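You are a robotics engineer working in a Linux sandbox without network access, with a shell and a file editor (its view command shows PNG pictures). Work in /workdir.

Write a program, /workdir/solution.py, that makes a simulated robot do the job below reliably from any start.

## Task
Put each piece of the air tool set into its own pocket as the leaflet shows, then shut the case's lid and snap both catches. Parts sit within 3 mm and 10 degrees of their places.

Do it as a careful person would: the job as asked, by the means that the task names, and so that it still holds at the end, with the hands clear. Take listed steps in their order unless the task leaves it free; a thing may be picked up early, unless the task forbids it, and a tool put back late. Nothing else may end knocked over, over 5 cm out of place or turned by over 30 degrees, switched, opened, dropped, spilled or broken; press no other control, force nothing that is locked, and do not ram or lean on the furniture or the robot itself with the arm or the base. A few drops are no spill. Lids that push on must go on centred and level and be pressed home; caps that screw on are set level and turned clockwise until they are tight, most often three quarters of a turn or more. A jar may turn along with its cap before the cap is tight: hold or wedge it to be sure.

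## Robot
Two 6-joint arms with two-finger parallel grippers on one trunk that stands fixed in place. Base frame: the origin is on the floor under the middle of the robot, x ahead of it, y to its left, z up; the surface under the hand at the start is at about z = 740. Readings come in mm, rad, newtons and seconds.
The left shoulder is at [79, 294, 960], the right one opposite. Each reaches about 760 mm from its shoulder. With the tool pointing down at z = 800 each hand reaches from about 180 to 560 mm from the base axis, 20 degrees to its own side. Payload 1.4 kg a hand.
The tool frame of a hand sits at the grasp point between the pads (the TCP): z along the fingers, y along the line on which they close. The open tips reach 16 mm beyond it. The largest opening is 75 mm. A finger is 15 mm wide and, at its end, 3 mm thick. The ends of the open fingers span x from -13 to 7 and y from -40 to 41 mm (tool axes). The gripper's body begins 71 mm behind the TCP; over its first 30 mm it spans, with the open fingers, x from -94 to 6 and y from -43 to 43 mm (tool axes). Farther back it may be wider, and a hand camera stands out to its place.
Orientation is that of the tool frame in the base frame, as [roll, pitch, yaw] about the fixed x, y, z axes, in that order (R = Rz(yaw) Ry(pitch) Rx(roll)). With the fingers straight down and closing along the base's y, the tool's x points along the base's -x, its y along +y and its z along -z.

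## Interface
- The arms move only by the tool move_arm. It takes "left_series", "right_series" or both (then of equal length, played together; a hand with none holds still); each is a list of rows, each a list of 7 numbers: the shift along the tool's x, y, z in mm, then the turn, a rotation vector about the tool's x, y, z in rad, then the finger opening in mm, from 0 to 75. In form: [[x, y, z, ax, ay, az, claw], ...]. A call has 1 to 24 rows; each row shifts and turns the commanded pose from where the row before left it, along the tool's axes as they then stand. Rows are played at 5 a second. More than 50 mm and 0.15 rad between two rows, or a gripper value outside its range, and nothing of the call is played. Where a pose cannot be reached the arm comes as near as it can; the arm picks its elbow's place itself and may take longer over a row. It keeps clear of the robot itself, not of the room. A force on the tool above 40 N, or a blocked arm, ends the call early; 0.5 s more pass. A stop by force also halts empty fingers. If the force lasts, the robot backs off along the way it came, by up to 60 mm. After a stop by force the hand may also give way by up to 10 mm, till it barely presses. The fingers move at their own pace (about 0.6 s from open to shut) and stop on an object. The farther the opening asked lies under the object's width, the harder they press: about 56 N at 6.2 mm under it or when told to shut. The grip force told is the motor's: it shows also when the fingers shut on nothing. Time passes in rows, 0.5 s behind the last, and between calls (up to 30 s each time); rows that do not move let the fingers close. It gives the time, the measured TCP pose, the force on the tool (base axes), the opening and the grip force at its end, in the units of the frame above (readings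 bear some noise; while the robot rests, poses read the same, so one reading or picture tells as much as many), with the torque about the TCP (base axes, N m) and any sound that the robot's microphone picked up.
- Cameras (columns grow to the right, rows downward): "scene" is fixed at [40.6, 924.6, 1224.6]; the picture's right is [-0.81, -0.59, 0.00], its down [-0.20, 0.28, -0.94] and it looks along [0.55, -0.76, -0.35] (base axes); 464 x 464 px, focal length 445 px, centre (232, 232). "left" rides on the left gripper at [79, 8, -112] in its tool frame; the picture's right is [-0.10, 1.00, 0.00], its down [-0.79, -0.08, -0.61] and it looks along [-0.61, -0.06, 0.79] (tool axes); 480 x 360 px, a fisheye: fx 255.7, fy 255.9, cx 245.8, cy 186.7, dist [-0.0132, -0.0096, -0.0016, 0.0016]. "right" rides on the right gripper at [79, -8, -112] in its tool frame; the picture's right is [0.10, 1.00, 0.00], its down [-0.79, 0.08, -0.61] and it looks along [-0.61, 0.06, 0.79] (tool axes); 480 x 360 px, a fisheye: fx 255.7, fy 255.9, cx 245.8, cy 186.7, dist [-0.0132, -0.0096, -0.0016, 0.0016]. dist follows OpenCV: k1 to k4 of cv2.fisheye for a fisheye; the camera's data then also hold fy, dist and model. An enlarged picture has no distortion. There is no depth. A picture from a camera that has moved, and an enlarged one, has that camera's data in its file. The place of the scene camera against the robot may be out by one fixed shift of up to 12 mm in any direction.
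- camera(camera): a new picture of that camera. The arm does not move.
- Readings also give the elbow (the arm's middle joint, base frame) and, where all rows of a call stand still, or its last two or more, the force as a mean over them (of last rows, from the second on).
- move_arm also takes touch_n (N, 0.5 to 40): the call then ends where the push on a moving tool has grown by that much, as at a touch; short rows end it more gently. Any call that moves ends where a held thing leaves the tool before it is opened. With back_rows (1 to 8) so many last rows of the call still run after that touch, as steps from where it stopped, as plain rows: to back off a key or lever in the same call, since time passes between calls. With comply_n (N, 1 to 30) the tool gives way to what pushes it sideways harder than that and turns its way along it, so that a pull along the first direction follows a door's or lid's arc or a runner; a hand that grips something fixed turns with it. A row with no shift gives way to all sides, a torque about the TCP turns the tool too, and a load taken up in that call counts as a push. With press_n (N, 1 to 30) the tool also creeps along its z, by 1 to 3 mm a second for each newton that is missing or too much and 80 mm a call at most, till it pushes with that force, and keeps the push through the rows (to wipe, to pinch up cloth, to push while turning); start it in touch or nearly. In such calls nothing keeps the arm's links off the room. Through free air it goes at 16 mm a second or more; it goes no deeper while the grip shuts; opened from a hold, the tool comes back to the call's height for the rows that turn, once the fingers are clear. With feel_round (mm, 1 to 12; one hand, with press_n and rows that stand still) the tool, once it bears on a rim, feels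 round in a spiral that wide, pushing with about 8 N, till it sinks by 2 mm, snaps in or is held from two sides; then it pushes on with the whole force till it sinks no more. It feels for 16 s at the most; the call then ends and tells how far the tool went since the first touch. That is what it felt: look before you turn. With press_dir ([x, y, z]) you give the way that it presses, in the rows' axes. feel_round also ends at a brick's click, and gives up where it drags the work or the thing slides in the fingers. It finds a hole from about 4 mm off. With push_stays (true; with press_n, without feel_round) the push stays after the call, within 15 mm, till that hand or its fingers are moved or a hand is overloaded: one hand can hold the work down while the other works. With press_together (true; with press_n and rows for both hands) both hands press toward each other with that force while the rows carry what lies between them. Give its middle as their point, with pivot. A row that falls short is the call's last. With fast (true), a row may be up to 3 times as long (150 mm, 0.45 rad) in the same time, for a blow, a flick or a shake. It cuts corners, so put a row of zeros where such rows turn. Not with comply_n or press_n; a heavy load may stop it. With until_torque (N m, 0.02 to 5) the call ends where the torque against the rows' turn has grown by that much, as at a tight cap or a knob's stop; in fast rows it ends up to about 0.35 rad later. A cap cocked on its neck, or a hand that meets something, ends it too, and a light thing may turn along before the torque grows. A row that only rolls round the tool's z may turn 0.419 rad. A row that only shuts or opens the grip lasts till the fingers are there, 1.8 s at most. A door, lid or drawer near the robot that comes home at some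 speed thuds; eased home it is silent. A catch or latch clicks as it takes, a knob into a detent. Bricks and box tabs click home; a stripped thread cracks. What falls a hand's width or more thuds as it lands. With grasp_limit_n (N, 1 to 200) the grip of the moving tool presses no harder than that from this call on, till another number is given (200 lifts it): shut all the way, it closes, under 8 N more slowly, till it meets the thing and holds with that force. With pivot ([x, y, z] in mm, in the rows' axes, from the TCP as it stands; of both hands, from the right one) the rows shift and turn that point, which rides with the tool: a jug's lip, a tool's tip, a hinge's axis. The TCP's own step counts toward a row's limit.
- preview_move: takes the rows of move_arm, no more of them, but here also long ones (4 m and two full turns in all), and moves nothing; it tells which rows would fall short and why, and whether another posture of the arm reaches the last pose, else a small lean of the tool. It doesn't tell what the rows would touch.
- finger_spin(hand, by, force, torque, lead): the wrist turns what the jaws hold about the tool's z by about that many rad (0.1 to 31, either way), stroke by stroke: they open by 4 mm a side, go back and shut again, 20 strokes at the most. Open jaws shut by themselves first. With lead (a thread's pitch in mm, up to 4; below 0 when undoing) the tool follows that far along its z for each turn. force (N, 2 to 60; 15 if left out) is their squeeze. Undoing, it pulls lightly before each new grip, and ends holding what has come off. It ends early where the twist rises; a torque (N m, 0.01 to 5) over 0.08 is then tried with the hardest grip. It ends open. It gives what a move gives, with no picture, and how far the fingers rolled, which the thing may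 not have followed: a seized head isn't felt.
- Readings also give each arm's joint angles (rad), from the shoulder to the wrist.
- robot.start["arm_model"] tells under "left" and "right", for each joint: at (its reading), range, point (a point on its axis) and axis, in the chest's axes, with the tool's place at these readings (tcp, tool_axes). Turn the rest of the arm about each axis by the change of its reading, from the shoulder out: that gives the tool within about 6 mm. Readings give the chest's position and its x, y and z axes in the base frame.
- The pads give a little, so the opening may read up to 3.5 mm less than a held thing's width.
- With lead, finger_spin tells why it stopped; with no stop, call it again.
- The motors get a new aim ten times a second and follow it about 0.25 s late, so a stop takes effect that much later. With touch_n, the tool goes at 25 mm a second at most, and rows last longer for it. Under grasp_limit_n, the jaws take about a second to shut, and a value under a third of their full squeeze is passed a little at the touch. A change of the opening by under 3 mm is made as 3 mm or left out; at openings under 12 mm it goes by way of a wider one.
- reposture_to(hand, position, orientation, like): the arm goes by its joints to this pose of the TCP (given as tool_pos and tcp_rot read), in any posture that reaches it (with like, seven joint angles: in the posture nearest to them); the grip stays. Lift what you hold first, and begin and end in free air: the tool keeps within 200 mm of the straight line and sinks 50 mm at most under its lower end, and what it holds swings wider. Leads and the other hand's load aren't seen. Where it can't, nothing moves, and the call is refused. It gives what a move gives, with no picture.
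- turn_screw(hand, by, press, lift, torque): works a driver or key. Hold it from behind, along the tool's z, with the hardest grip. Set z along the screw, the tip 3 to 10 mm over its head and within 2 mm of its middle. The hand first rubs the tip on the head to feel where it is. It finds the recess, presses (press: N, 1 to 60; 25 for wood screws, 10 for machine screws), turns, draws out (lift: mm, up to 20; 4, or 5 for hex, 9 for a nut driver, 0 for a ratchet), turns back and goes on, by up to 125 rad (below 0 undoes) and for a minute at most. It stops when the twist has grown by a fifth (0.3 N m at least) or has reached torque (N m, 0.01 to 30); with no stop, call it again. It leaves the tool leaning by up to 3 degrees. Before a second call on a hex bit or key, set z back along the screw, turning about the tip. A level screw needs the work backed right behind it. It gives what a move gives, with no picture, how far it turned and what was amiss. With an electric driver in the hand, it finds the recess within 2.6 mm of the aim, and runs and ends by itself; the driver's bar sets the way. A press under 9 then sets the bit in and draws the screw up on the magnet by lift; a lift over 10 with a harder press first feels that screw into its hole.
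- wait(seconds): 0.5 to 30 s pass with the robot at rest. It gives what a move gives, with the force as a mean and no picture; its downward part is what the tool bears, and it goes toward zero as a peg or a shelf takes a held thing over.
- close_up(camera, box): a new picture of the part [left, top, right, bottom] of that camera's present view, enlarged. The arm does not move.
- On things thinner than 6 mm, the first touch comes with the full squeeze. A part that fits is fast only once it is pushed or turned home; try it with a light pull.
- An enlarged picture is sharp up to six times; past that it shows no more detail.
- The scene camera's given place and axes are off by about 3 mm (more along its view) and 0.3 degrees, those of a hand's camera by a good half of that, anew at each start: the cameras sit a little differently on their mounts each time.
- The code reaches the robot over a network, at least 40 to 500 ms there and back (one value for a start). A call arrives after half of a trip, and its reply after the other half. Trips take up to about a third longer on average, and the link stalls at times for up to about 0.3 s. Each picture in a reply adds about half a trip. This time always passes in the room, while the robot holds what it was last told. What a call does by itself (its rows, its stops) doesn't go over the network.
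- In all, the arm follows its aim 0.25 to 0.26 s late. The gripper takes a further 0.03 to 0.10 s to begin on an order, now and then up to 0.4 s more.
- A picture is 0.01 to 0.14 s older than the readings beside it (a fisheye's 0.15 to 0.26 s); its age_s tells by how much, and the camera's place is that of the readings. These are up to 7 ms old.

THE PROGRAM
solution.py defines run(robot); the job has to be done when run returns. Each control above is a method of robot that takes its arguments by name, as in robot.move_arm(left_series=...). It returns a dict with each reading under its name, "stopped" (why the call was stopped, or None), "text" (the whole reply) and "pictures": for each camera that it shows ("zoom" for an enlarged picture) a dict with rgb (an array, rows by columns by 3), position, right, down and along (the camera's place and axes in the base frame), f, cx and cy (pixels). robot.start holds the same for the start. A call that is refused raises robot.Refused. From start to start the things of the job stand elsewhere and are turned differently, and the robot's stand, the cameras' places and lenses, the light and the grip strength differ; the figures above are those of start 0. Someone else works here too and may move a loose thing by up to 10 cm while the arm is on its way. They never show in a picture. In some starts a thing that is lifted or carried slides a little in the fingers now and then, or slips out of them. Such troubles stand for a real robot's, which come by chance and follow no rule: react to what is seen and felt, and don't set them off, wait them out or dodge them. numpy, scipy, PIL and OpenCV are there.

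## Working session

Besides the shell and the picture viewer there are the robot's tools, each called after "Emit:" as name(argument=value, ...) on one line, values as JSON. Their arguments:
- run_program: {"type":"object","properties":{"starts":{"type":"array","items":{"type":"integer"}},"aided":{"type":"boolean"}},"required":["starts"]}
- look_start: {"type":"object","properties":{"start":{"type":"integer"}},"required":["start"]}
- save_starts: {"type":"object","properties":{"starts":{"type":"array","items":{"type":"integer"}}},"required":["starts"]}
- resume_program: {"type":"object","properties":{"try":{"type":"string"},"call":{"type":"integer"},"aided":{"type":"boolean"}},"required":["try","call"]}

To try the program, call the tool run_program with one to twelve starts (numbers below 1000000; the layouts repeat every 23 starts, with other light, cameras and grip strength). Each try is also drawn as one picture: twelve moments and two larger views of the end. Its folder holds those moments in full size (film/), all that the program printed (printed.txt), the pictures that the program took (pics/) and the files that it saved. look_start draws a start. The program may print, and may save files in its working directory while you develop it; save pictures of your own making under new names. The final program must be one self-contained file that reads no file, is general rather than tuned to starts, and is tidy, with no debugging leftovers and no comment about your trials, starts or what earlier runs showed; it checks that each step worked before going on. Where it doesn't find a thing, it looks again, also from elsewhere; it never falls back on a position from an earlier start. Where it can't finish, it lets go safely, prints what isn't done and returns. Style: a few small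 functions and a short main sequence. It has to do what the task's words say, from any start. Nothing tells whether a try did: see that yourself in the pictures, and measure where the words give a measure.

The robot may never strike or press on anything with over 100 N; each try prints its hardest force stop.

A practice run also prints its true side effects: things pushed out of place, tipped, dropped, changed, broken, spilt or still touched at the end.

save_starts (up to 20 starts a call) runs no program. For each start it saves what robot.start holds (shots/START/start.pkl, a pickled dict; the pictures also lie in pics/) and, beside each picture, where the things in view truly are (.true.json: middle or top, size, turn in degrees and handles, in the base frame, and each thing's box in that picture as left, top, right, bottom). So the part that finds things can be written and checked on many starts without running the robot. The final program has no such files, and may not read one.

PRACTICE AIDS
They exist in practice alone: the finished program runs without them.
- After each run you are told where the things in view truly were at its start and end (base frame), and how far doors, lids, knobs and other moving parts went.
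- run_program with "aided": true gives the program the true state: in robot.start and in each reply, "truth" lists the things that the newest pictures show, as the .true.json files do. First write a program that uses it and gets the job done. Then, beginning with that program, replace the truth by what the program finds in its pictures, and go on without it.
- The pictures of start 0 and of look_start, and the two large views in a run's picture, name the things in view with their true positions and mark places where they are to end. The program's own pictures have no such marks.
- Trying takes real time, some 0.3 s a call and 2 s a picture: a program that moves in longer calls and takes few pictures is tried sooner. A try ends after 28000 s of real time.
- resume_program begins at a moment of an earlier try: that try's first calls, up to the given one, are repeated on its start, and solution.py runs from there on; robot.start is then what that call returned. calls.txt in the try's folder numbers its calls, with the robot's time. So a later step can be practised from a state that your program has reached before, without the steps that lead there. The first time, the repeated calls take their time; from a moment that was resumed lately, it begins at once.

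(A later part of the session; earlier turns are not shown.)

```bash
cd /workdir && cat src/e_plan.py src/f_find.py
```

```text
# ---------------------------------------------------------------- the workplace, and ways through it

CHANCE = np.random.default_rng(0)
BODY = [((-200, -400, 0), (166, 400, 850)), ((-200, -400, 0), (30, 400, 1100)),
        ((-200, 225, 0), (125, 375, 1020)), ((-200, -375, 0), (125, -225, 1020))]


@dataclass
class Site:
    """What is known of the workplace."""
    arms: list
    case: np.ndarray = None
    home: np.ndarray = None     # where the case stood at first
    drawn: float = 0        # how far it has been drawn from there toward the robot
    steep: bool = False     # whether the hand on the lid points down, as it has to for sliding the case
    lid: float = LID_OPEN
    holder: Arm = None      # the arm that holds the lid
    tab_miss: np.ndarray = 0    # how far that arm has to aim off at the open lid's tab
    loose: list = field(default_factory=list)
    packed: list = field(default_factory=list)
    handled: list = field(default_factory=list)     # their last poses tell where to look for a missing one
    standing: list = field(default_factory=list)    # spots where the table is known to bear
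    stalls: int = 0         # how often a part was gone for since the last one was packed

    def whim(self):
        """A random cost, which grows while the work makes no headway so that other ways get tried."""
        return np.clip(self.stalls - 2, 0, 4) * CHANCE.uniform(-1, 1)

    def other(self, arm):
        return self.arms[arm is self.arms[0]]

    def free_arms(self):
        return [arm for arm in self.arms if arm is not self.holder]

    def nearest_arm(self, point):
        return min(self.free_arms(), key=lambda arm: norm(arm.base - point))

    def counts(self):
        """How many of each kind are still to lie about."""
        taken = [part.kind for part in self.packed + [arm.load for arm in self.arms] if part]
        return {kind: len(kind.seats) - taken.count(kind) for kind in KINDS}

    def missing(self, kind):
        return self.counts()[kind] - sum(part.kind is kind for part in self.loose)

    def free_seats(self, kind):
        taken = [part.seat for part in self.packed if part.kind is kind]
        return [seat for seat in kind.seats if all(distance(seat, other) > 9 for other in taken)]

    def floor(self, point):
        """The height of the table or the foam below a point."""
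        x, y, _ = apply(inv(self.case), point)
        return self.case[2, 3] if -90 < x < 100 and abs(y) < 146 else TABLE

    def move_case(self, case):
        self.case = case
        for part in self.packed:
            part.pose = case @ part.seat

    def supposing(self, drawn, **changes):
        """A copy to plan with, in which the case is drawn that far."""
        case = self.case if drawn == self.drawn else self.home @ pose(X * -drawn)
        packed = [replace(part, pose=case @ part.seat) for part in self.packed]
        return replace(self, case=case, drawn=drawn, steep=self.steep or drawn > 0, packed=packed, **changes)

    def tab_pose(self, angle):
        """The tool pose that pinches the ends of the lid's tab, so that it can pivot between the pads."""
        shut = np.interp(self.case[0, 3], (400, 490), (-12, -50))       # steep near the robot's body
        shut = max(shut, -20) if self.steep else shut
        pitch = np.interp(angle, (0, 15, 70, LID_OPEN), (shut, shut - 8, -70, -78))
        tab = apply(self.case @ lid_frame(angle), TAB) + self.tab_miss * angle / LID_OPEN
        return hand(tab, heading(self.case), pitch) @ pose((1, 0, -10.5))

    def boxes(self, arm, skip=()):
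        """What an arm has to keep off, as (inverse pose, middle, half size). skip holds parts, 'table', 'idle arm'."""
        near = arm.inverse(hand((320, 100 * arm.sign, 790), 0, -35))
        body = arm.forward(near) @ inv(arm.reading(near))       # the robot guards it by its readings
        lid, other = self.case @ lid_frame(self.lid), self.other(arm)
        boxes = [*((body, *box) for box in BODY), (self.case, (-87, -142, -FOAM_HEIGHT), (96, 142, 0)),
                 (lid, LID.low, LID.high), (lid, (-199, -26, 11), (-177, 26, 19))]
        boxes += [(self.case @ catch, *box) for catch in CATCHES
                  for box in (((-33, -16, 0), (0, 16, 24)), ((-6, -21, -9), (6, 21, 6)))]
        if 'table' not in skip:
            boxes += [(pose(), (-999, -999, 0), (1999, 999, TABLE))]
        if 'idle arm' not in skip or other is self.holder:
            q = other.inverse(self.tab_pose(self.lid)) if other is self.holder else other.q
            elbow, wrist, tool = other.frames(q)
            boxes += [(elbow, (-60, -50, -50), (290, 50, 105)), (wrist, (-50, -45, -115), (100, 45, 45)),
                      (tool, (-100, -55, -200), (105, 55, -60)), (tool, (-60, -50, -60), (8, 50, 16))]
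        for part in self.loose + self.packed:
            if part not in skip:
                boxes += [(part.pose, *box) for box in part.kind.boxes]
        frames, lows, highs = map(np.array, zip(*boxes))
        return inv(frames), (lows + highs) / 2, (highs - lows) / 2


def gap_to(boxes, points, radii=0):
    """The least distance from balls to boxes; below zero where they overlap."""
    frames, middles, halves = boxes
    centre = (points.min(0) + points.max(0)) / 2
    rough = np.max(abs(frames[:, :3, :3] @ centre + frames[:, :3, 3] - middles) - halves, 1)
    least, reach = 99.0, np.max(norm(points - centre, axis=1) + radii)
    for i in np.argsort(rough):
        if rough[i] - reach < least:
            out = abs(apply(frames[i], points) - middles[i]) - halves[i]
            least = min(least, np.min(norm(np.maximum(out, 0), axis=1) + np.minimum(out.max(1), 0) - radii))
    return least


def clearance(arm, q, boxes, gap, load=None):
    """Room round the arm and its load (points in the tool frame), with more asked for the bulky links."""
    elbow, wrist, tool = arm.frames(q)
    forearm = apply(elbow, [(x, 0, 60) for x in range(40, 250, 40)])
    upper_arm, all_but_body = np.linspace(arm.base, elbow[:3, 3], 6), [column[len(BODY):] for column in boxes]
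    room = min(gap_to(boxes, apply(tool, np.vstack(both_fingers(FINGER_SKIN, gap)))), gap_to(boxes, forearm, 48),
               gap_to(all_but_body, upper_arm, np.array([55] * 5 + [68])),
               gap_to(boxes, apply(tool, PALM_SKIN), 3), gap_to(boxes, apply(wrist, WRIST_SKIN), 6))
    return room if load is None else min(room, gap_to(boxes, apply(tool, load)))


def stride(a, b):
    return norm((a - b) * LEVER)


def sidestep(arm, q, toward, chance):
    """Random joint angles near a posture, mostly above it and nearer to the shoulder and to another posture."""
    T, size = arm.forward(q), chance.uniform(15, 110)
    shift = size * (0.8 * Z + 0.3 * unit(arm.base - T[:3, 3]) + chance.normal(0, 0.45, 3))
    q = arm.inverse(pose(shift) @ T @ pose(turn=chance.normal(0, size / 1500, 3)))
    q[2] = max(q[2], STRETCHED)
    return np.clip(q + (toward - q) * chance.uniform() ** 4 / 2, JOINT_RANGE[:, 0] + 0.1, JOINT_RANGE[:, 1] - 0.1)


def route(site, arm, goal, margin):
    """A free way to joint angles, or None. The room kept grows from what each end has up to the margin."""
    boxes, chance = site.boxes(arm), np.random.default_rng(0)
    load = apply(arm.grip, arm.load.kind.skin) if arm.load else None
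    room = lambda q: clearance(arm, q, boxes, max(arm.gap, arm.opening), load)
    ends = [(q, room(q) - 1) for q in (arm.q, goal)]
    safe = lambda q: room(q) >= min(margin, *(spare + margin / 250 * stride(q, end) for end, spare in ends))
    free = lambda a, b: all(map(safe, chance.permutation(np.linspace(a, b, int(stride(a, b) / margin) + 3))))
    trees, way = ([[arm.q]], [[goal]]), [arm.q, goal]
    for count in range(0 if free(*way) else 500):
        tree, other = trees[count % 2], trees[1 - count % 2]
        branch = tree[int(len(tree) * chance.uniform() ** 0.7)]
        q = sidestep(arm, branch[-1], other[0][0], chance)
        if free(branch[-1], q):
            tree.append(branch + [q])
            nearest = sorted(other, key=lambda twig: stride(twig[-1], q) + chance.uniform(0, 200))[0]
            if free(q, nearest[-1]):
                way = (tree[-1] + nearest[::-1])[::-1 if count % 2 else 1]
                break
        way = None
    for skip in (3, 2, 1, 1) if way else ():
        for i in range(len(way) - skip - 2, -1, -1):
            if i + skip + 1 < len(way) and free(way[i], way[i + skip + 1]):
                del way[i + 1:i + skip + 1]
    return way and way[1:]


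def check(stopped):
    if stopped:
        raise Trouble(f'an arm was stopped: {stopped}')


def park_pose(arm):
    return hand((190, 500 * arm.sign, 1000), 50 * arm.sign, -12)


def park(site, arm):
    if arm is not site.holder and distance(arm.tool, park_pose(arm)) > 60:
        travel(site, arm, park_pose(arm), park_other=False)


def travel(site, arm, T, park_other=True):
    """Take the tool to a pose through free air, with the other arm out of the way."""
    if park_other:
        park(site, site.other(arm))
    for margin, pace in ((25, 35), (10, 15)):
        path = route(site, arm, arm.inverse(T), margin)
        if path:
            check(arm.follow(path, pace, still=1))
            arm.command = arm.command + 0.25 * (arm.q - path[-1])       # the command is never read, only inferred
            return
    raise Trouble(f'no free way for the {arm.side} arm')


def viewpoint(arm, point, yaw, pitch, range_):
    """A tool pose from which the camera sees a point at that range, clear of the fingers."""
    T = hand((0, 0, 0), yaw, pitch)
    return pose(point - apply(T, arm.mount[:3, 3] + range_ * unit(np.array([-0.3, 0, 1])))) @ T


def can_stand(site, arm, T, margin):
    q = arm.inverse(T)
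    return (arm.room(q) > 0.06 and arm.elbow(T) > STRETCHED
            and clearance(arm, q, site.boxes(arm, ['idle arm']), 75) > margin)


def face(site, arm, point, turn, pitch, range_):
    """Go to look at a point, as nearly as can be from that turn round it. Gives whether there is such a place."""
    turns = *np.linspace(turn, 0, 4), 25, -25, 50, -50
    for margin, turn, lean, more in itertools.product((30, 12), turns, (0, 8, 16, 30), (0, 60, 120)):
        T = viewpoint(arm, point, azimuth(arm, point) + turn * arm.sign, pitch - lean, range_ + more)
        if can_stand(site, arm, T, margin):
            travel(site, arm, T)
            return True
    return False


def azimuth(arm, point):
    return np.degrees(np.arctan2(point[1] - arm.base[1], point[0] - arm.base[0]))


# ---------------------------------------------------------------- finding the case and calibrating on it

def search_case(site):
    """Look for the case from where the hands are, then from other places."""
    for spot in (None, (450, 0), (450, 200), (450, -200)):
        for arm in site.arms:
            if spot:
                arm.follow([arm.inverse(hand((300, spot[1] / 2 + 220 * arm.sign, 1040), -25 * arm.sign, -15))])
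            view = arm.look()
            rough = spot_case(view, pose((480, 0, TABLE + FOAM_HEIGHT)), (220, 280), range(-24, 25, 4),
                              (0.88, 0.94, 1, 1.06, 1.12))
            case, met = fit_case(view, rough, (12, 8, 5, 3, 2, 1.5, 1))
            if met > 0.7:
                return levelled(case)
    raise Trouble('the case was not found')


def relocate_case(site, arm):
    """Look at the case from above and note where it now stands and whether its lid is open."""
    for turn, pitch, range_ in ((0, -10, 360), (30, -20, 420), (-20, 0, 320)):
        middle = site.case[:3, 3]
        for radius, reach in ((165, 15), (300, 130)) if face(site, arm, middle, turn, pitch, range_) else ():
            view = arm.look(middle, radius)
            rough = spot_case(view, site.case, (reach, reach), range(-reach // 12 * 3, reach // 4 + 3, 3), [1])
            view.screens += [(part.kind.shape, rough @ part.seat) for part in site.packed]
            case, met = fit_case(view, rough, (6, 4, 2, 1, 0.7))
            lid = LID_OPEN if met > 0.35 and foam_brightness(view, case) > 1.05 else 0
            if met > (0.65 if lid else 0.35):
                site.lid = lid
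                return site.move_case(levelled(case))
    raise Trouble('the case was not found again')


def levelled(case):
    return pose((*case[:2, 3], TABLE + FOAM_HEIGHT)) @ turned(Z, heading(case))


def sight_fingers(arm):
    """Note where the fingertips lie before the hand's camera, if they stand out well enough."""
    backs = Shape(*((BLACK, finger) for solid in FINGER for finger in both_fingers(solid, arm.gap + 1.5)))
    view = arm.look(apply(arm.tool, (20, 0, 45)), 65)
    seen, met = fit(View(view.picture, view.camera), backs, arm.tool, (3, 3, 3, 0.05, 0.05, 0.05), (5, *SPANS))
    if met > 0.85:
        arm.pinch = apply(inv(view.camera) @ seen, PINCH)


def solve_errors(site, sightings):
    """Fit both arms' errors and the case's place to sightings: (arm, its bent angles, its camera in the case).

    Gives the sightings that agree with the fit.
    """
    spread = np.tile(np.r_[np.radians([1, 1, 1, 3, 3, 3]), 1.2, 1.2, 3, np.radians([0.25] * 3), 15, 15, 5], 2)
    first = site.case

    def misses(x):
        site.arms[0].errors, site.arms[1].errors = (x[:30] * spread).reshape(2, 15)
        site.case = first @ pose((x[30], x[31], 0), Z * x[32] / 100)
        rows = []
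        for arm, bent, camera in sightings:
            tool = arm.forward(q := bent + arm.errors[:6])
            rows += [twist(inv(tool) @ site.case @ camera @ inv(arm.mount)) * (2, 2, 2, 450, 450, 450),
                     (tool - arm.reading(q))[:3, 3] / 25]       # the fingertips lie near where they are read
        rows += [4 * (apply(arm.mount, arm.pinch) - PINCH) for arm in site.arms if arm.pinch is not None]
        return np.concatenate([*rows, x[:30], x[30:] / 30])

    start = np.r_[np.ravel([arm.errors for arm in site.arms]) / spread, 0, 0, 0]
    left = misses(least_squares(misses, start, loss='soft_l1', f_scale=2, max_nfev=15).x)
    return [sighting for i, sighting in enumerate(sightings) if norm(left[9 * i:9 * i + 6]) < 15]


def calibrate(site):
    """Find the case, and learn from views of it in many postures where the hands and cameras truly are."""
    site.case, sightings = search_case(site), []
    for arm in site.arms:
        seen = len(sightings)
        for turn, pitch, range_, aside in ((0, -10, 360, 0), (50, -15, 300, 40), (75, 5, 260, -40), (15, -40, 330, -70),
                                           (0, 10, 230, 80), (-45, 0, 250, -50), (-70, -15, 300, 60),
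                                           (-20, -35, 250, 0), (25, -15, 210, -60), (0, -25, 440, 0)):
            middle = apply(site.case, (-20, aside * arm.sign, 0))
            stands = (viewpoint(arm, middle, azimuth(arm, middle) + turn * arm.sign * share, pitch - lean, range_)
                      for share in (1, 0.7, 0.4) for lean in (0, 15, 30))
            T = next((T for T in stands if can_stand(site, arm, T, 45)), None)
            if T is None:
                continue
            travel(site, arm, T)
            if arm.pinch is None:
                sight_fingers(arm)
            view = arm.look(site.case[:3, 3], 165)
            rough = spot_case(view, site.case, (50, 50), (-6, -3, 0, 3, 6), (0.94, 1, 1.06))
            case, met = fit_case(view, rough, (8, 5, 3, 2, 1, 0.7))
            if met > 0.7:
                sightings.append((arm, arm.bent, inv(case) @ view.camera))
                solve_errors(site, sightings)
        if len(sightings) - seen < 4:
            raise Trouble(f'the {arm.side} hand could not be calibrated')
    solve_errors(site, solve_errors(site, sightings))
    site.home = site.case


# ---------------------------------------------------------------- finding the parts

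def look_at_table(site, arm, point, radius):
    view = arm.look(np.asarray(point, float), radius)
    view.screens.append((TRAY, site.case))
    return view


def look_at_part(site, arm, part, border):
    radius = part.kind.radius + border
    return look_at_table(site, arm, part.middle, radius) if part.stands else arm.look(part.middle, radius)


def note_parts(site, parts):
    """Enter newly seen parts in place of the older entries that they supersede."""
    older = [old for old in site.loose if not any(overlap(old, new) for new in parts)]
    for kind, count in site.counts().items():
        seen = [part for part in parts if part.kind is kind]
        others = sorted((part for part in older if part.kind is kind),
                        key=lambda old: -min([norm(old.middle - new.middle) for new in seen], default=0))
        older = [part for part in older if part not in others[max(count - len(seen), 0):]]
    site.loose = older + parts
    site.standing += [part.middle[:2] for part in parts]


def take_in(site, looks):
    """Note the parts in looks, also those that only show through the open lid."""
    parts, behind = recognise(looks, site.counts()), apply(site.case, (190, 0, -14))
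    veiled = [(view.unveiled(), behind, 150) for view, centre, reach in looks if norm(centre - behind) < reach + 150]
    note_parts(site, recognise(veiled, site.counts(), parts))


def table_looks(site, arm, aside):
    """Pictures of an arm's side of the table; aside shifts the places looked from."""
    for x, pitch, range_ in ((300, 0, 390), (505, -15, 400), (710, -30, 430)):
        middle = np.array([x, (330 + aside) * arm.sign, TABLE])
        for y in (110, 330, 550) if face(site, arm, middle, -azimuth(arm, middle) * arm.sign, pitch, range_) else ():
            centre = np.array([x, y * arm.sign, TABLE + 10])
            yield look_at_table(site, arm, centre, 160), centre, 165


def survey(site, aside=0):
    take_in(site, [look for arm in site.arms for look in table_looks(site, arm, aside)])


def look_behind(site, arm):
    """Note the parts behind the case, while the lid is down."""
    looks = []
    for y in (90, -90):
        centre = apply(site.case, (200, y, -14))
        if face(site, arm, centre, 0, -25, 300):
            looks.append((look_at_table(site, arm, centre, 130), centre, 135))
            looks[-1][0].screens.append((LID, site.case @ lid_frame(site.lid)))
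    note_parts(site, recognise(looks, site.counts()))


def look_again(site, arm, part):
    """A close look at a loose part and its neighbours. Gives whether it still lies about where it did."""
    kind, radius = part.kind, part.kind.radius + 45
    view = look_at_part(site, arm, part, 45)
    T, met = track(view, part)
    seen = recognise([(view, part.middle, radius)], site.counts()) if part.stands else []
    there = [other for other in seen if overlap(other, part)]
    if there and there[0].kind is kind:
        turn = heading(inv(there[0].pose) @ part.pose)
        anew = there[0].pose @ turned(Z, round(turn / kind.period) * kind.period if kind.period else turn)
        T = max((T, met), track(view, Part(kind, anew)), key=lambda entry: entry[1])[0]
    elif there or met < (0.6 if part.stands else 0.4):
        site.loose.remove(part)
        if part.stands:
            take_in(site, [(look_at_table(site, arm, part.middle, 170), part.middle, 170)])
        return False
    part.pose = raised(T, part.middle[2] - apply(T, kind.shape.middle)[2])
    note_parts(site, [part] + [other for other in seen if other not in there])
    return True


# ---------------------------------------------------------------- finding a part that has fallen or sits badly

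def sight_case(site, view):
    """The case's pose as the arm that took the picture has to aim at it, or None where it does not show there."""
    filled = [(part.kind.shape, site.case @ part.seat) for part in {*site.packed, *site.handled} if part.seat is not None]
    view = View(view.picture, view.camera, view.screens + filled)
    for shift in (0 * X, 4 * X, -4 * X, 4 * Y, -4 * Y):
        case, met = fit(view, None, site.case @ pose(shift), (5, 5, 5, 1, 1, 1), (5, 3, 2, 1, 0.7, 0.5))
        if met > 0.4 and distance(case, site.case) < 12 and tilt(case) < 2:
            return case
    return None


def look_among(site, arm, point, radius):
    """A picture with the known parts blanked out. On the case, the foam's pattern corrects the camera's pose."""
    view = arm.look(point, radius)
    case = sight_case(site, view) if site.floor(point) > TABLE else None
    camera = view.camera if case is None else site.case @ inv(case) @ view.camera
    return View(view.picture, camera, view.screens + [(part.kind.shape, part.pose) for part in site.loose + site.packed])


def laid_down(kind, T, slant):
    """A part that rests on the table, squared up where no more than slant degrees are missing."""
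    excess = tilt(T) - Part(kind, T).lean
    T = swivelled(kind.shape, T, unit(np.cross(T[:3, 2], Z)), excess if abs(excess) < slant else 0)
    return Part(kind, raised(T, TABLE - apply(T, kind.shape.points)[:, 2].min()))


def judge(site, views, kind, spot):
    """Note the part of a kind that views show near a spot, in its pocket or anyhow. Gives whether there is one."""
    for seat in site.free_seats(kind):
        part = Part(kind, site.case @ seat, seat)
        if norm(part.middle - spot) < 30 and np.mean([shows_seated(view, part, site.case) for view in views]) > 0.63:
            site.packed.append(part)
            return True
    spots = [(point, site.floor(point)) for point in (spot, *prism(circle(24, sides=5), 0, 0)[::2] + spot)]
    for merit, T in fallen_poses(views, site.case, kind, spots, 8):
        part = Part(kind, T)
        if site.floor(part.middle) == TABLE and apply(T, kind.shape.points)[:, 2].min() < TABLE + 9:
            part = laid_down(kind, T, 14)
        if merit > 0.92 and not any(norm(part.middle - other.middle) < 12 for other in site.loose + site.packed):
            site.loose.append(part)
            return True
    return False


def inspect(site, kind, spot):
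    """Look from three sides for a part near a spot. Gives whether it is there."""
    arm = site.nearest_arm(spot)
    views = [look_among(site, arm, spot, kind.radius + 55)
             for turn, pitch in ((45, -30), (0, -5), (-45, -30)) if face(site, arm, spot, turn, pitch, 230)]
    return bool(views) and judge(site, views, kind, spot)


def suspects(site, view, kind, centre, reach):
    """The points of a square where a part may lie in any posture: the likeliest on the table and on the case."""
    table, step = View(view.picture, view.camera, view.screens + [(TRAY, site.case)]), 0.7 * kind.radius + 8
    foam = apply(site.case, block(np.arange(step / 2 - 85, 90, step), np.arange(step / 2 - 142, 142, step), [5]))
    on_table = [(spot, TABLE) for _, spot in likely_spots(table, np.array([*centre[:2], TABLE + 10]), reach, [kind])]
    on_foam = [(spot, site.case[2, 3] - 2) for spot in foam if max(abs(spot - centre)) < reach]
    found = []
    for spots, least in ((on_table, 0.72), (on_foam, 0.88)):
        limit = len(found) + 3
        for merit, T in fallen_poses([view], site.case, kind, spots, 2):
            middle = apply(T, kind.shape.middle)
            if merit > least and len(found) < limit and all(norm(middle - point) > 25 for _, point in found):
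                found.append((merit - least, middle))
    return [point for _, point in sorted(found, key=merit_of, reverse=True)]


def hunt(site, kind, centres):
    """Look round each of the centres for a part in any posture. Gives whether it was found."""
    for centre in centres:
        arm = site.nearest_arm(centre)
        if face(site, arm, centre, 0, -5, 300):
            view = look_among(site, arm, centre, 140)
            if any(inspect(site, kind, spot) for spot in suspects(site, view, kind, centre, 130)):
                return True
    return False


def confirm(site, arm, part):
    """Check from where the hand is that a packed part sits in its pocket; if in doubt, it counts as missing."""
    site.packed.remove(part)
    site.handled.append(part)
    if shows_seated(look_among(site, arm, part.middle, part.kind.radius + 50), part, site.case) > 0.6:
        site.packed.append(part)
        site.stalls = 0


def review(site):
    """Check every packed part once more."""
    for arm in site.arms:
        if face(site, arm, apply(site.case, (0, 70 * arm.sign, 0)), 0, -20, 240):
            for part in [part for part in site.packed if part.seat[1, 3] * arm.sign > 0]:
                confirm(site, arm, part)
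```

```bash
cd /workdir && cat src/g_grasp.py src/h_handle.py
```

```text
# ---------------------------------------------------------------- planning a grasp

PITCH_COSTS = {0: 0, -15: 0.3, -28: 1, 15: 1.2, -37: 2, -44: 3, 25: 3, -50: 4, 32: 5,
               **{pitch: -0.5 * pitch - 21.5 for pitch in np.arange(-53, -67, -1.5)}}
EASY = 9                            # the highest cost of a transfer that is fine enough for a pocket

# Where a part can be taken, the best first: into its pocket, or onto the table with a lean. A fussy way ends only
# where the next step is easy.
POCKET = 'pocket'
WAYS = [POCKET, *itertools.product((0, 90, 180), (True, False))]


def lowest_tip(T, gap):
    return np.min(FINGER[0] @ (T[2, :3] * (1, 0, 1)) - (FINGER[0][:, 1] + gap / 2) * abs(T[2, 1])) + T[2, 3]


@dataclass(eq=False)
class Grasp:
    arm: Arm
    kind: Kind
    hold: np.ndarray    # the tool's pose in the part's frame
    width: float
    opening: float
    margin: float = 0.5     # the room that the hand keeps when it puts the part down

    def lift(self, place):
        """How far the hand has to rise from the part at a place for the fingertips to be well clear of it."""
        return apply(place, self.kind.shape.points)[:, 2].max() - lowest_tip(place @ self.hold, 0) + 22

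    def above(self, place):
        return raised(place @ self.hold, self.lift(place))


def strain(arm, T):
    """How awkward it is for an arm to go down to a pose; infinite where it cannot."""
    belly = np.min(BULK @ T[2, :3]) + T[2, 3] - TABLE
    if belly < 0.5 or arm.room(q := arm.inverse(T)) < 0.03:
        return np.inf
    room, elbow = min(arm.room(q), arm.room(arm.inverse(raised(T, 58)))), arm.elbow(T)
    posture = 4 * max(0.9 - elbow, 0) + 30 * max(STRETCHED - elbow, 0) + 0.3 * (abs(q[5]) + abs(q[4] - np.pi / 2))
    return 0.15 / room + posture + max(9 - belly, 0) if room > 0.03 else np.inf


def grasps(site, part):
    """The (cost, grasp) within reach for a part where it lies, the easiest first."""
    options, floor = [], max(apply(part.pose, part.kind.shape.points)[:, 2].min(), site.floor(part.middle) - 1.5)
    for frame, width, opening, cost in part.kind.grips:
        contact = part.pose @ frame @ pose(Z * 5)
        roll = np.degrees(np.arcsin(np.clip(contact[2, 0], -1, 1)))
        for side, (pitch, extra) in itertools.product((1, -1) if abs(roll) < 35 else (), PITCH_COSTS.items()):
            T = hand(contact[:3, 3], heading(contact) + 90 * side, pitch, -roll * side) @ pose(-PINCH)
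            T = raised(T, contact[2, 3] - 5 - lowest_tip(T, 0))
            short = max(floor + 3 - lowest_tip(T, opening), 0)
            T = raised(T, short)
            options += [(cost + extra + abs(roll) / 10 + short + strain(arm, T) + site.whim(),
                         Grasp(arm, part.kind, inv(part.pose) @ T, width, opening))
                        for arm in site.free_arms() if short < 4.5]
    return sorted((option for option in options if option[0] < np.inf), key=merit_of)


def can_lower(site, part, grasp, place, margin):
    """Whether the hand is clear of everything on its way down to the part at a place."""
    arm, T, boxes = grasp.arm, place @ grasp.hold, site.boxes(grasp.arm, [part, 'idle arm', 'table'])
    return all(clearance(arm, arm.inverse(raised(T, up)), boxes, grasp.opening) > need
               for up, need in ((0, margin), (12, margin + 2), (grasp.lift(place), margin + 6)))


def can_take(site, part, grasp, give=0):
    fingers = apply(grasp.hold, np.vstack(both_fingers(FINGER_SKIN, grasp.opening)))
    margin = (2 if part.stands else 0.5) - give
    return part.kind.shape.apart(fingers) > 2 and can_lower(site, part, grasp, part.pose, margin)


def best_place(site, part, grasp, places, limit, suits=lambda place: True):
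    """The easiest (cost, place) under the limit at which a grasp can put a part down, or None."""
    options = [(extra + 1.5 * strain(grasp.arm, place @ grasp.hold), place) for extra, place in places]
    options = sorted((option for option in options if option[0] < limit), key=merit_of)
    return next((o for o in options if can_lower(site, part, grasp, o[1], grasp.margin) and suits(o[1])), None)


def pocket_places(site, grasp):
    """The (cost, pose) of a part as deep in a free pocket of its kind as the fingers can take it."""
    kind, tips = grasp.kind, lowest_tip(grasp.hold, grasp.opening)
    seat = raised(site.case @ site.free_seats(kind)[0], max(kind.depth + 0.8 - tips, 0))
    return [(0, seat @ turned(Z, yaw)) for yaw in np.arange(0, 360, kind.period or 20) if tips > 3.8]


def table_spots(site, part, arm, boxes):
    """The (cost, frame) of free spots of the table near an arm, in all headings."""
    bearing = np.vstack([apply(site.case, TRAY.points)[:, :2], *site.standing])
    low, high = bearing.min(0) + max(part.kind.radius - 35, 0), bearing.max(0)
    grid = block(np.arange(max(low[0], 280), min(high[0], 570), 45), np.arange(30, 520, 55) * arm.sign, [TABLE])
    crowding = lambda spot: 6 * np.exp(-gap_to(boxes, spot[None] + Z * 10, part.kind.radius) / 30)
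    spots = [(norm(spot - part.middle) / 200 + crowding(spot) + site.whim() / 2, spot)
             for spot in grid if low[1] < spot[1] < high[1]]
    return [(cost, pose(spot) @ turned(Z, yaw))
            for cost, spot in sorted(spots, key=merit_of)[:6] for yaw in range(0, 360, 30)]


def table_chooser(site, part, lean, fussy):
    later = site.supposing(0, lid=LID_OPEN, holder=None, loose=[other for other in site.loose if other is not part])
    states = site, later, later.supposing(FULL_DRAW)
    each = (state.boxes(site.free_arms()[0], [part, 'idle arm', 'table']) for state in states)
    kind, boxes, known = part.kind, [np.concatenate(column) for column in zip(*each)], {}
    spots = {arm: table_spots(later, part, arm, boxes) for arm in site.free_arms()}
    slants = part.lean > lean == 0 and kind.shape.high[2] < 25      # a flat part settles from a slant by itself
    angles = (0, 15, -15, 30, -30) if slants else (90, -90) if lean == 90 else (lean,)

    def suits(place):
        moved = laid_down(kind, place, 45)
        key = (*moved.middle.round(), *moved.pose[:2, 2].round(1), round(heading(moved.pose)) % (kind.period or 1))
        if key not in known:
            known[key] = gap_to(boxes, apply(place, kind.skin)) > 12 and (
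                not fussy or best_grasp(later, moved, (lean - 90, False) if lean else POCKET, EASY - 2))
        return known[key]

    def choose(grasp, limit):
        across = heading(grasp.hold @ turned(Z, 90)) if lean or part.lean else 0
        stances = [(abs(abs(angle) - lean) / 7, kind.resting(turned(X, angle) @ turned(Z, -across)))
                   for angle in angles]
        places = [(cost + extra, spot @ stance) for cost, spot in spots[grasp.arm] for extra, stance in stances]
        return best_place(site, part, grasp, places, limit, suits)

    return choose


def chooser(site, part, way):
    """A function that gives, for a grasp and a limit, the best (cost, place) at the end of a way, or None."""
    if way == POCKET:
        return lambda grasp, limit: best_place(site, part, grasp, pocket_places(site, grasp), limit)
    return table_chooser(site, part, *way)


def best_grasp(site, part, way, easy=EASY):
    """The easiest grasp that takes a part along a way, or None."""
    lean, limit = (0, easy) if way == POCKET else (way[0], np.inf)
    if not 0 <= part.lean - lean <= (0 if way == POCKET else 90):
        return None
    best, choose = None, chooser(site, part, way)
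    for cost, grasp in grasps(site, part):
        option = cost + 0.5 < limit and can_take(site, part, grasp) and choose(grasp, limit - cost)
        if option:
            best, limit = grasp, cost + option[0] - 0.5
    return best

# ---------------------------------------------------------------- picking up and putting down

def regrip_fits(view, arm):
    """Fits of the load to a picture, from ever wilder guesses of how it may have shifted and turned in the jaws."""
    kind, across = arm.load.kind, heading(inv(arm.grip) @ turned(Z, 90))
    turns = [(0, 0, 0)] + [axis * angle for axis in (Y, Z) for angle in (-0.2, 0.2, -0.4, 0.4)]
    for shift, turn in itertools.product((0 * X, -5 * X, 5 * X, 5 * Z), turns):
        guess = arm.tool @ pose(PINCH + shift, turn) @ pose(-PINCH) @ arm.grip
        yield fit(view, kind.shape, guess, (0.7, 3, 3, 2, 0.3, 4 if kind.period else 0.1), SPANS, across)


def see_load(arm, border=12, fresh=False):
    """Measure how the part lies in the jaws. Gives the view. A grip that is not fresh is kept unless it shows wrong."""
    part, shape = arm.load, arm.load.kind.shape
    view = arm.look(apply(arm.tool @ arm.grip, shape.middle), part.kind.radius + border)
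    bare, held, met = View(view.picture, view.camera, view.screens[:1]), arm.tool @ arm.grip, 0
    if not fresh:
        met = fit(bare, shape, held, [0.12] * 6, (1, 0.5))[1]
        slid = fit(bare, shape, held, (0.12, 0.12, 3, 2, 0.3, 0.3), SPANS, heading(inv(arm.grip) @ turned(Z, 90)))
        held, met = slid if slid[1] > met + 0.12 else (held, met)
    if met < 0.6:
        met = max(met + 0.2, 0.5)
        for found in regrip_fits(bare, arm):
            held, met = max((held, met), found, key=lambda entry: entry[1])
            if found[1] > 0.75:
                break
    part.pose, arm.grip = held, inv(arm.tool) @ held
    view.screens[1] = (shape, held)
    return view


def pick(site, part, grasp):
    """From above a part, take it and lift it clear."""
    arm, lift = grasp.arm, grasp.lift(part.pose)
    arm.opening = grasp.opening
    arm.line(raised(part.pose @ grasp.hold, lift - 8), 10, still=1)
    seen, met = track(look_at_part(site, arm, part, 20), part)
    T = (seen if met > 0.55 else part.pose) @ grasp.hold
    aim = raised(T, arm.sinks)
    if arm.lower(aim, touch_n=18) and distance(arm.tool, aim) > 3:
        arm.line(raised(T, lift))
        raise Trouble(f'the fingers met something on their way to the {part.kind.name}')
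    arm.jaws(0, grasp_limit_n=40)
    if not -4 < arm.gap - grasp.width < 8:
        arm.jaws(grasp.opening)
        arm.line(raised(T, lift))
        raise Trouble(f'the jaws missed the {part.kind.name}')
    site.loose.remove(part)
    arm.load, arm.grasp = part, replace(grasp, width=arm.gap)
    arm.grip = pose((inv(arm.tool) @ aim)[:3, 3] * (1, 0, 1)) @ inv(grasp.hold)
    arm.line(raised(T, 18), 6, still=1)
    see_load(arm, fresh=True)
    arm.sinks += np.clip(0.4 * (part.pose @ grasp.hold - arm.tool)[2, 3], -1, 1)


def fetch(site, part, grasp):
    """Look at a part from close by and pick it up. Gives False where it lies so that the grasp no longer suits."""
    arm = grasp.arm
    site.handled.append(part)
    site.stalls += 1
    bearable = strain(arm, part.pose @ grasp.hold) + 1 + site.stalls
    for _ in range(2):
        arm.opening = min(grasp.opening + 15, 75)
        travel(site, arm, grasp.above(part.pose))
        if not (look_again(site, arm, part) and strain(arm, part.pose @ grasp.hold) < bearable
                and can_take(site, part, grasp, 5)):
            return False
        if distance(arm.tool, grasp.above(part.pose)) < 20:
            break
    pick(site, part, grasp)
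    return True


def release(arm):
    """Open the jaws and draw the hand up. Gives the part."""
    part, arm.load, opening = arm.load, None, min(arm.grasp.width + 9, arm.grasp.opening)
    arm.jaws(opening)
    for _ in range(5):
        if arm.gap < opening - 2:       # wedged in a pocket, the fingers would lift the case
            arm.jaws(0)
            arm.nudge(3 * Z)
            arm.jaws(opening)
    arm.line(raised(arm.tool, arm.grasp.lift(arm.tool @ arm.grip) + 5), 8, still=1)
    return part


def set_down(site, arm, place):
    """Stand the load on the table."""
    travel(site, arm, raised(place @ inv(arm.grip), 20))
    see_load(arm)
    arm.line(raised(place @ inv(arm.grip), -2), 2.5, still=1)
    site.loose.append(laid_down(release(arm).kind, place, 45))


def case_in(site, view):
    case = sight_case(site, view)
    if case is None:
        raise Trouble('the case is not where it was')
    return case


def press_in(site, arm, place):
    """Look how far the load has sunk, and press on while it gives. Gives the eye, the case and the load's height."""
    shape, last = arm.load.kind.shape, 0
    while True:
        view = arm.look(apply(site.case @ place, shape.middle), arm.load.kind.radius + 50)
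        case = case_in(site, view)
        height = (inv(case) @ arm.tool @ arm.grip)[2, 3]
        if not place[2, 3] + 1.5 < height < last - 1.3:
            return view.eye, case, height
        arm.line(raised(arm.tool, max(place[2, 3] - height - 2, -10)), 2, still=1)
        last = height


def insert(site, arm, place):
    """Set the load into its pocket. Each miss tells how far the joints' friction and the eye for depth mislead."""
    kind, place, bias = arm.load.kind, inv(site.case) @ place, np.zeros(6)
    depth = -place[2, 3]
    enough = max(0.7 * depth, 3 + kind.radius / 70)     # a long part can sink some way with one end on the rim
    travel(site, arm, raised(site.case @ place @ inv(arm.grip), depth + 15))
    for attempt in range(14):
        goal = place @ pose((*circle(attempt // 5 * 0.8, sides=5)[2 * attempt % 5], 0))     # later ones feel round
        aim = case_in(site, see_load(arm, 50)) @ goal @ pose(bias[:3], bias[3:]) @ inv(arm.grip)
        arm.follow([arm.inverse(raised(aim, depth + up)) for up in (9, -min(depth + 3, 7))], 2, still=1)
        eye, case, height = press_in(site, arm, place)
        if height < -enough:
            break
        if height < -2.1:       # the fingers may bear on the foam: sinking as far once more will do
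            enough = max(0.7 * depth - 0.6, 2)
        else:                   # it bears on the rim, so its true height is nil
            foot = arm.tool @ arm.grip
            arm.grip = inv(arm.tool) @ pose(0.7 * np.clip(height, -1.3, 1.5) * unit(foot[:3, 3] - eye)) @ foot
        bias -= 0.35 * np.clip(twist(inv(case @ goal) @ arm.tool @ arm.grip), -2.5, 2.5) * (1, 1, 0, 0, 0, 1)
        arm.line(raised(arm.tool, 16 - min(height, 0)), 6, still=1)
    else:
        raise Trouble(f'the {kind.name} does not go into its pocket')
    for step in range(8):       # the fingers have to open above the foam
        short = 1.5 - lowest_tip(inv(case) @ arm.tool, arm.gap)
        if short > 1.3:
            arm.nudge(Z * min(short, 2)) if step else arm.line(raised(arm.tool, short), 1.5, still=1)
    part = release(arm)
    part.seat = raised(place, depth - kind.depth)
    part.pose = site.case @ part.seat
    site.packed.append(part)
```

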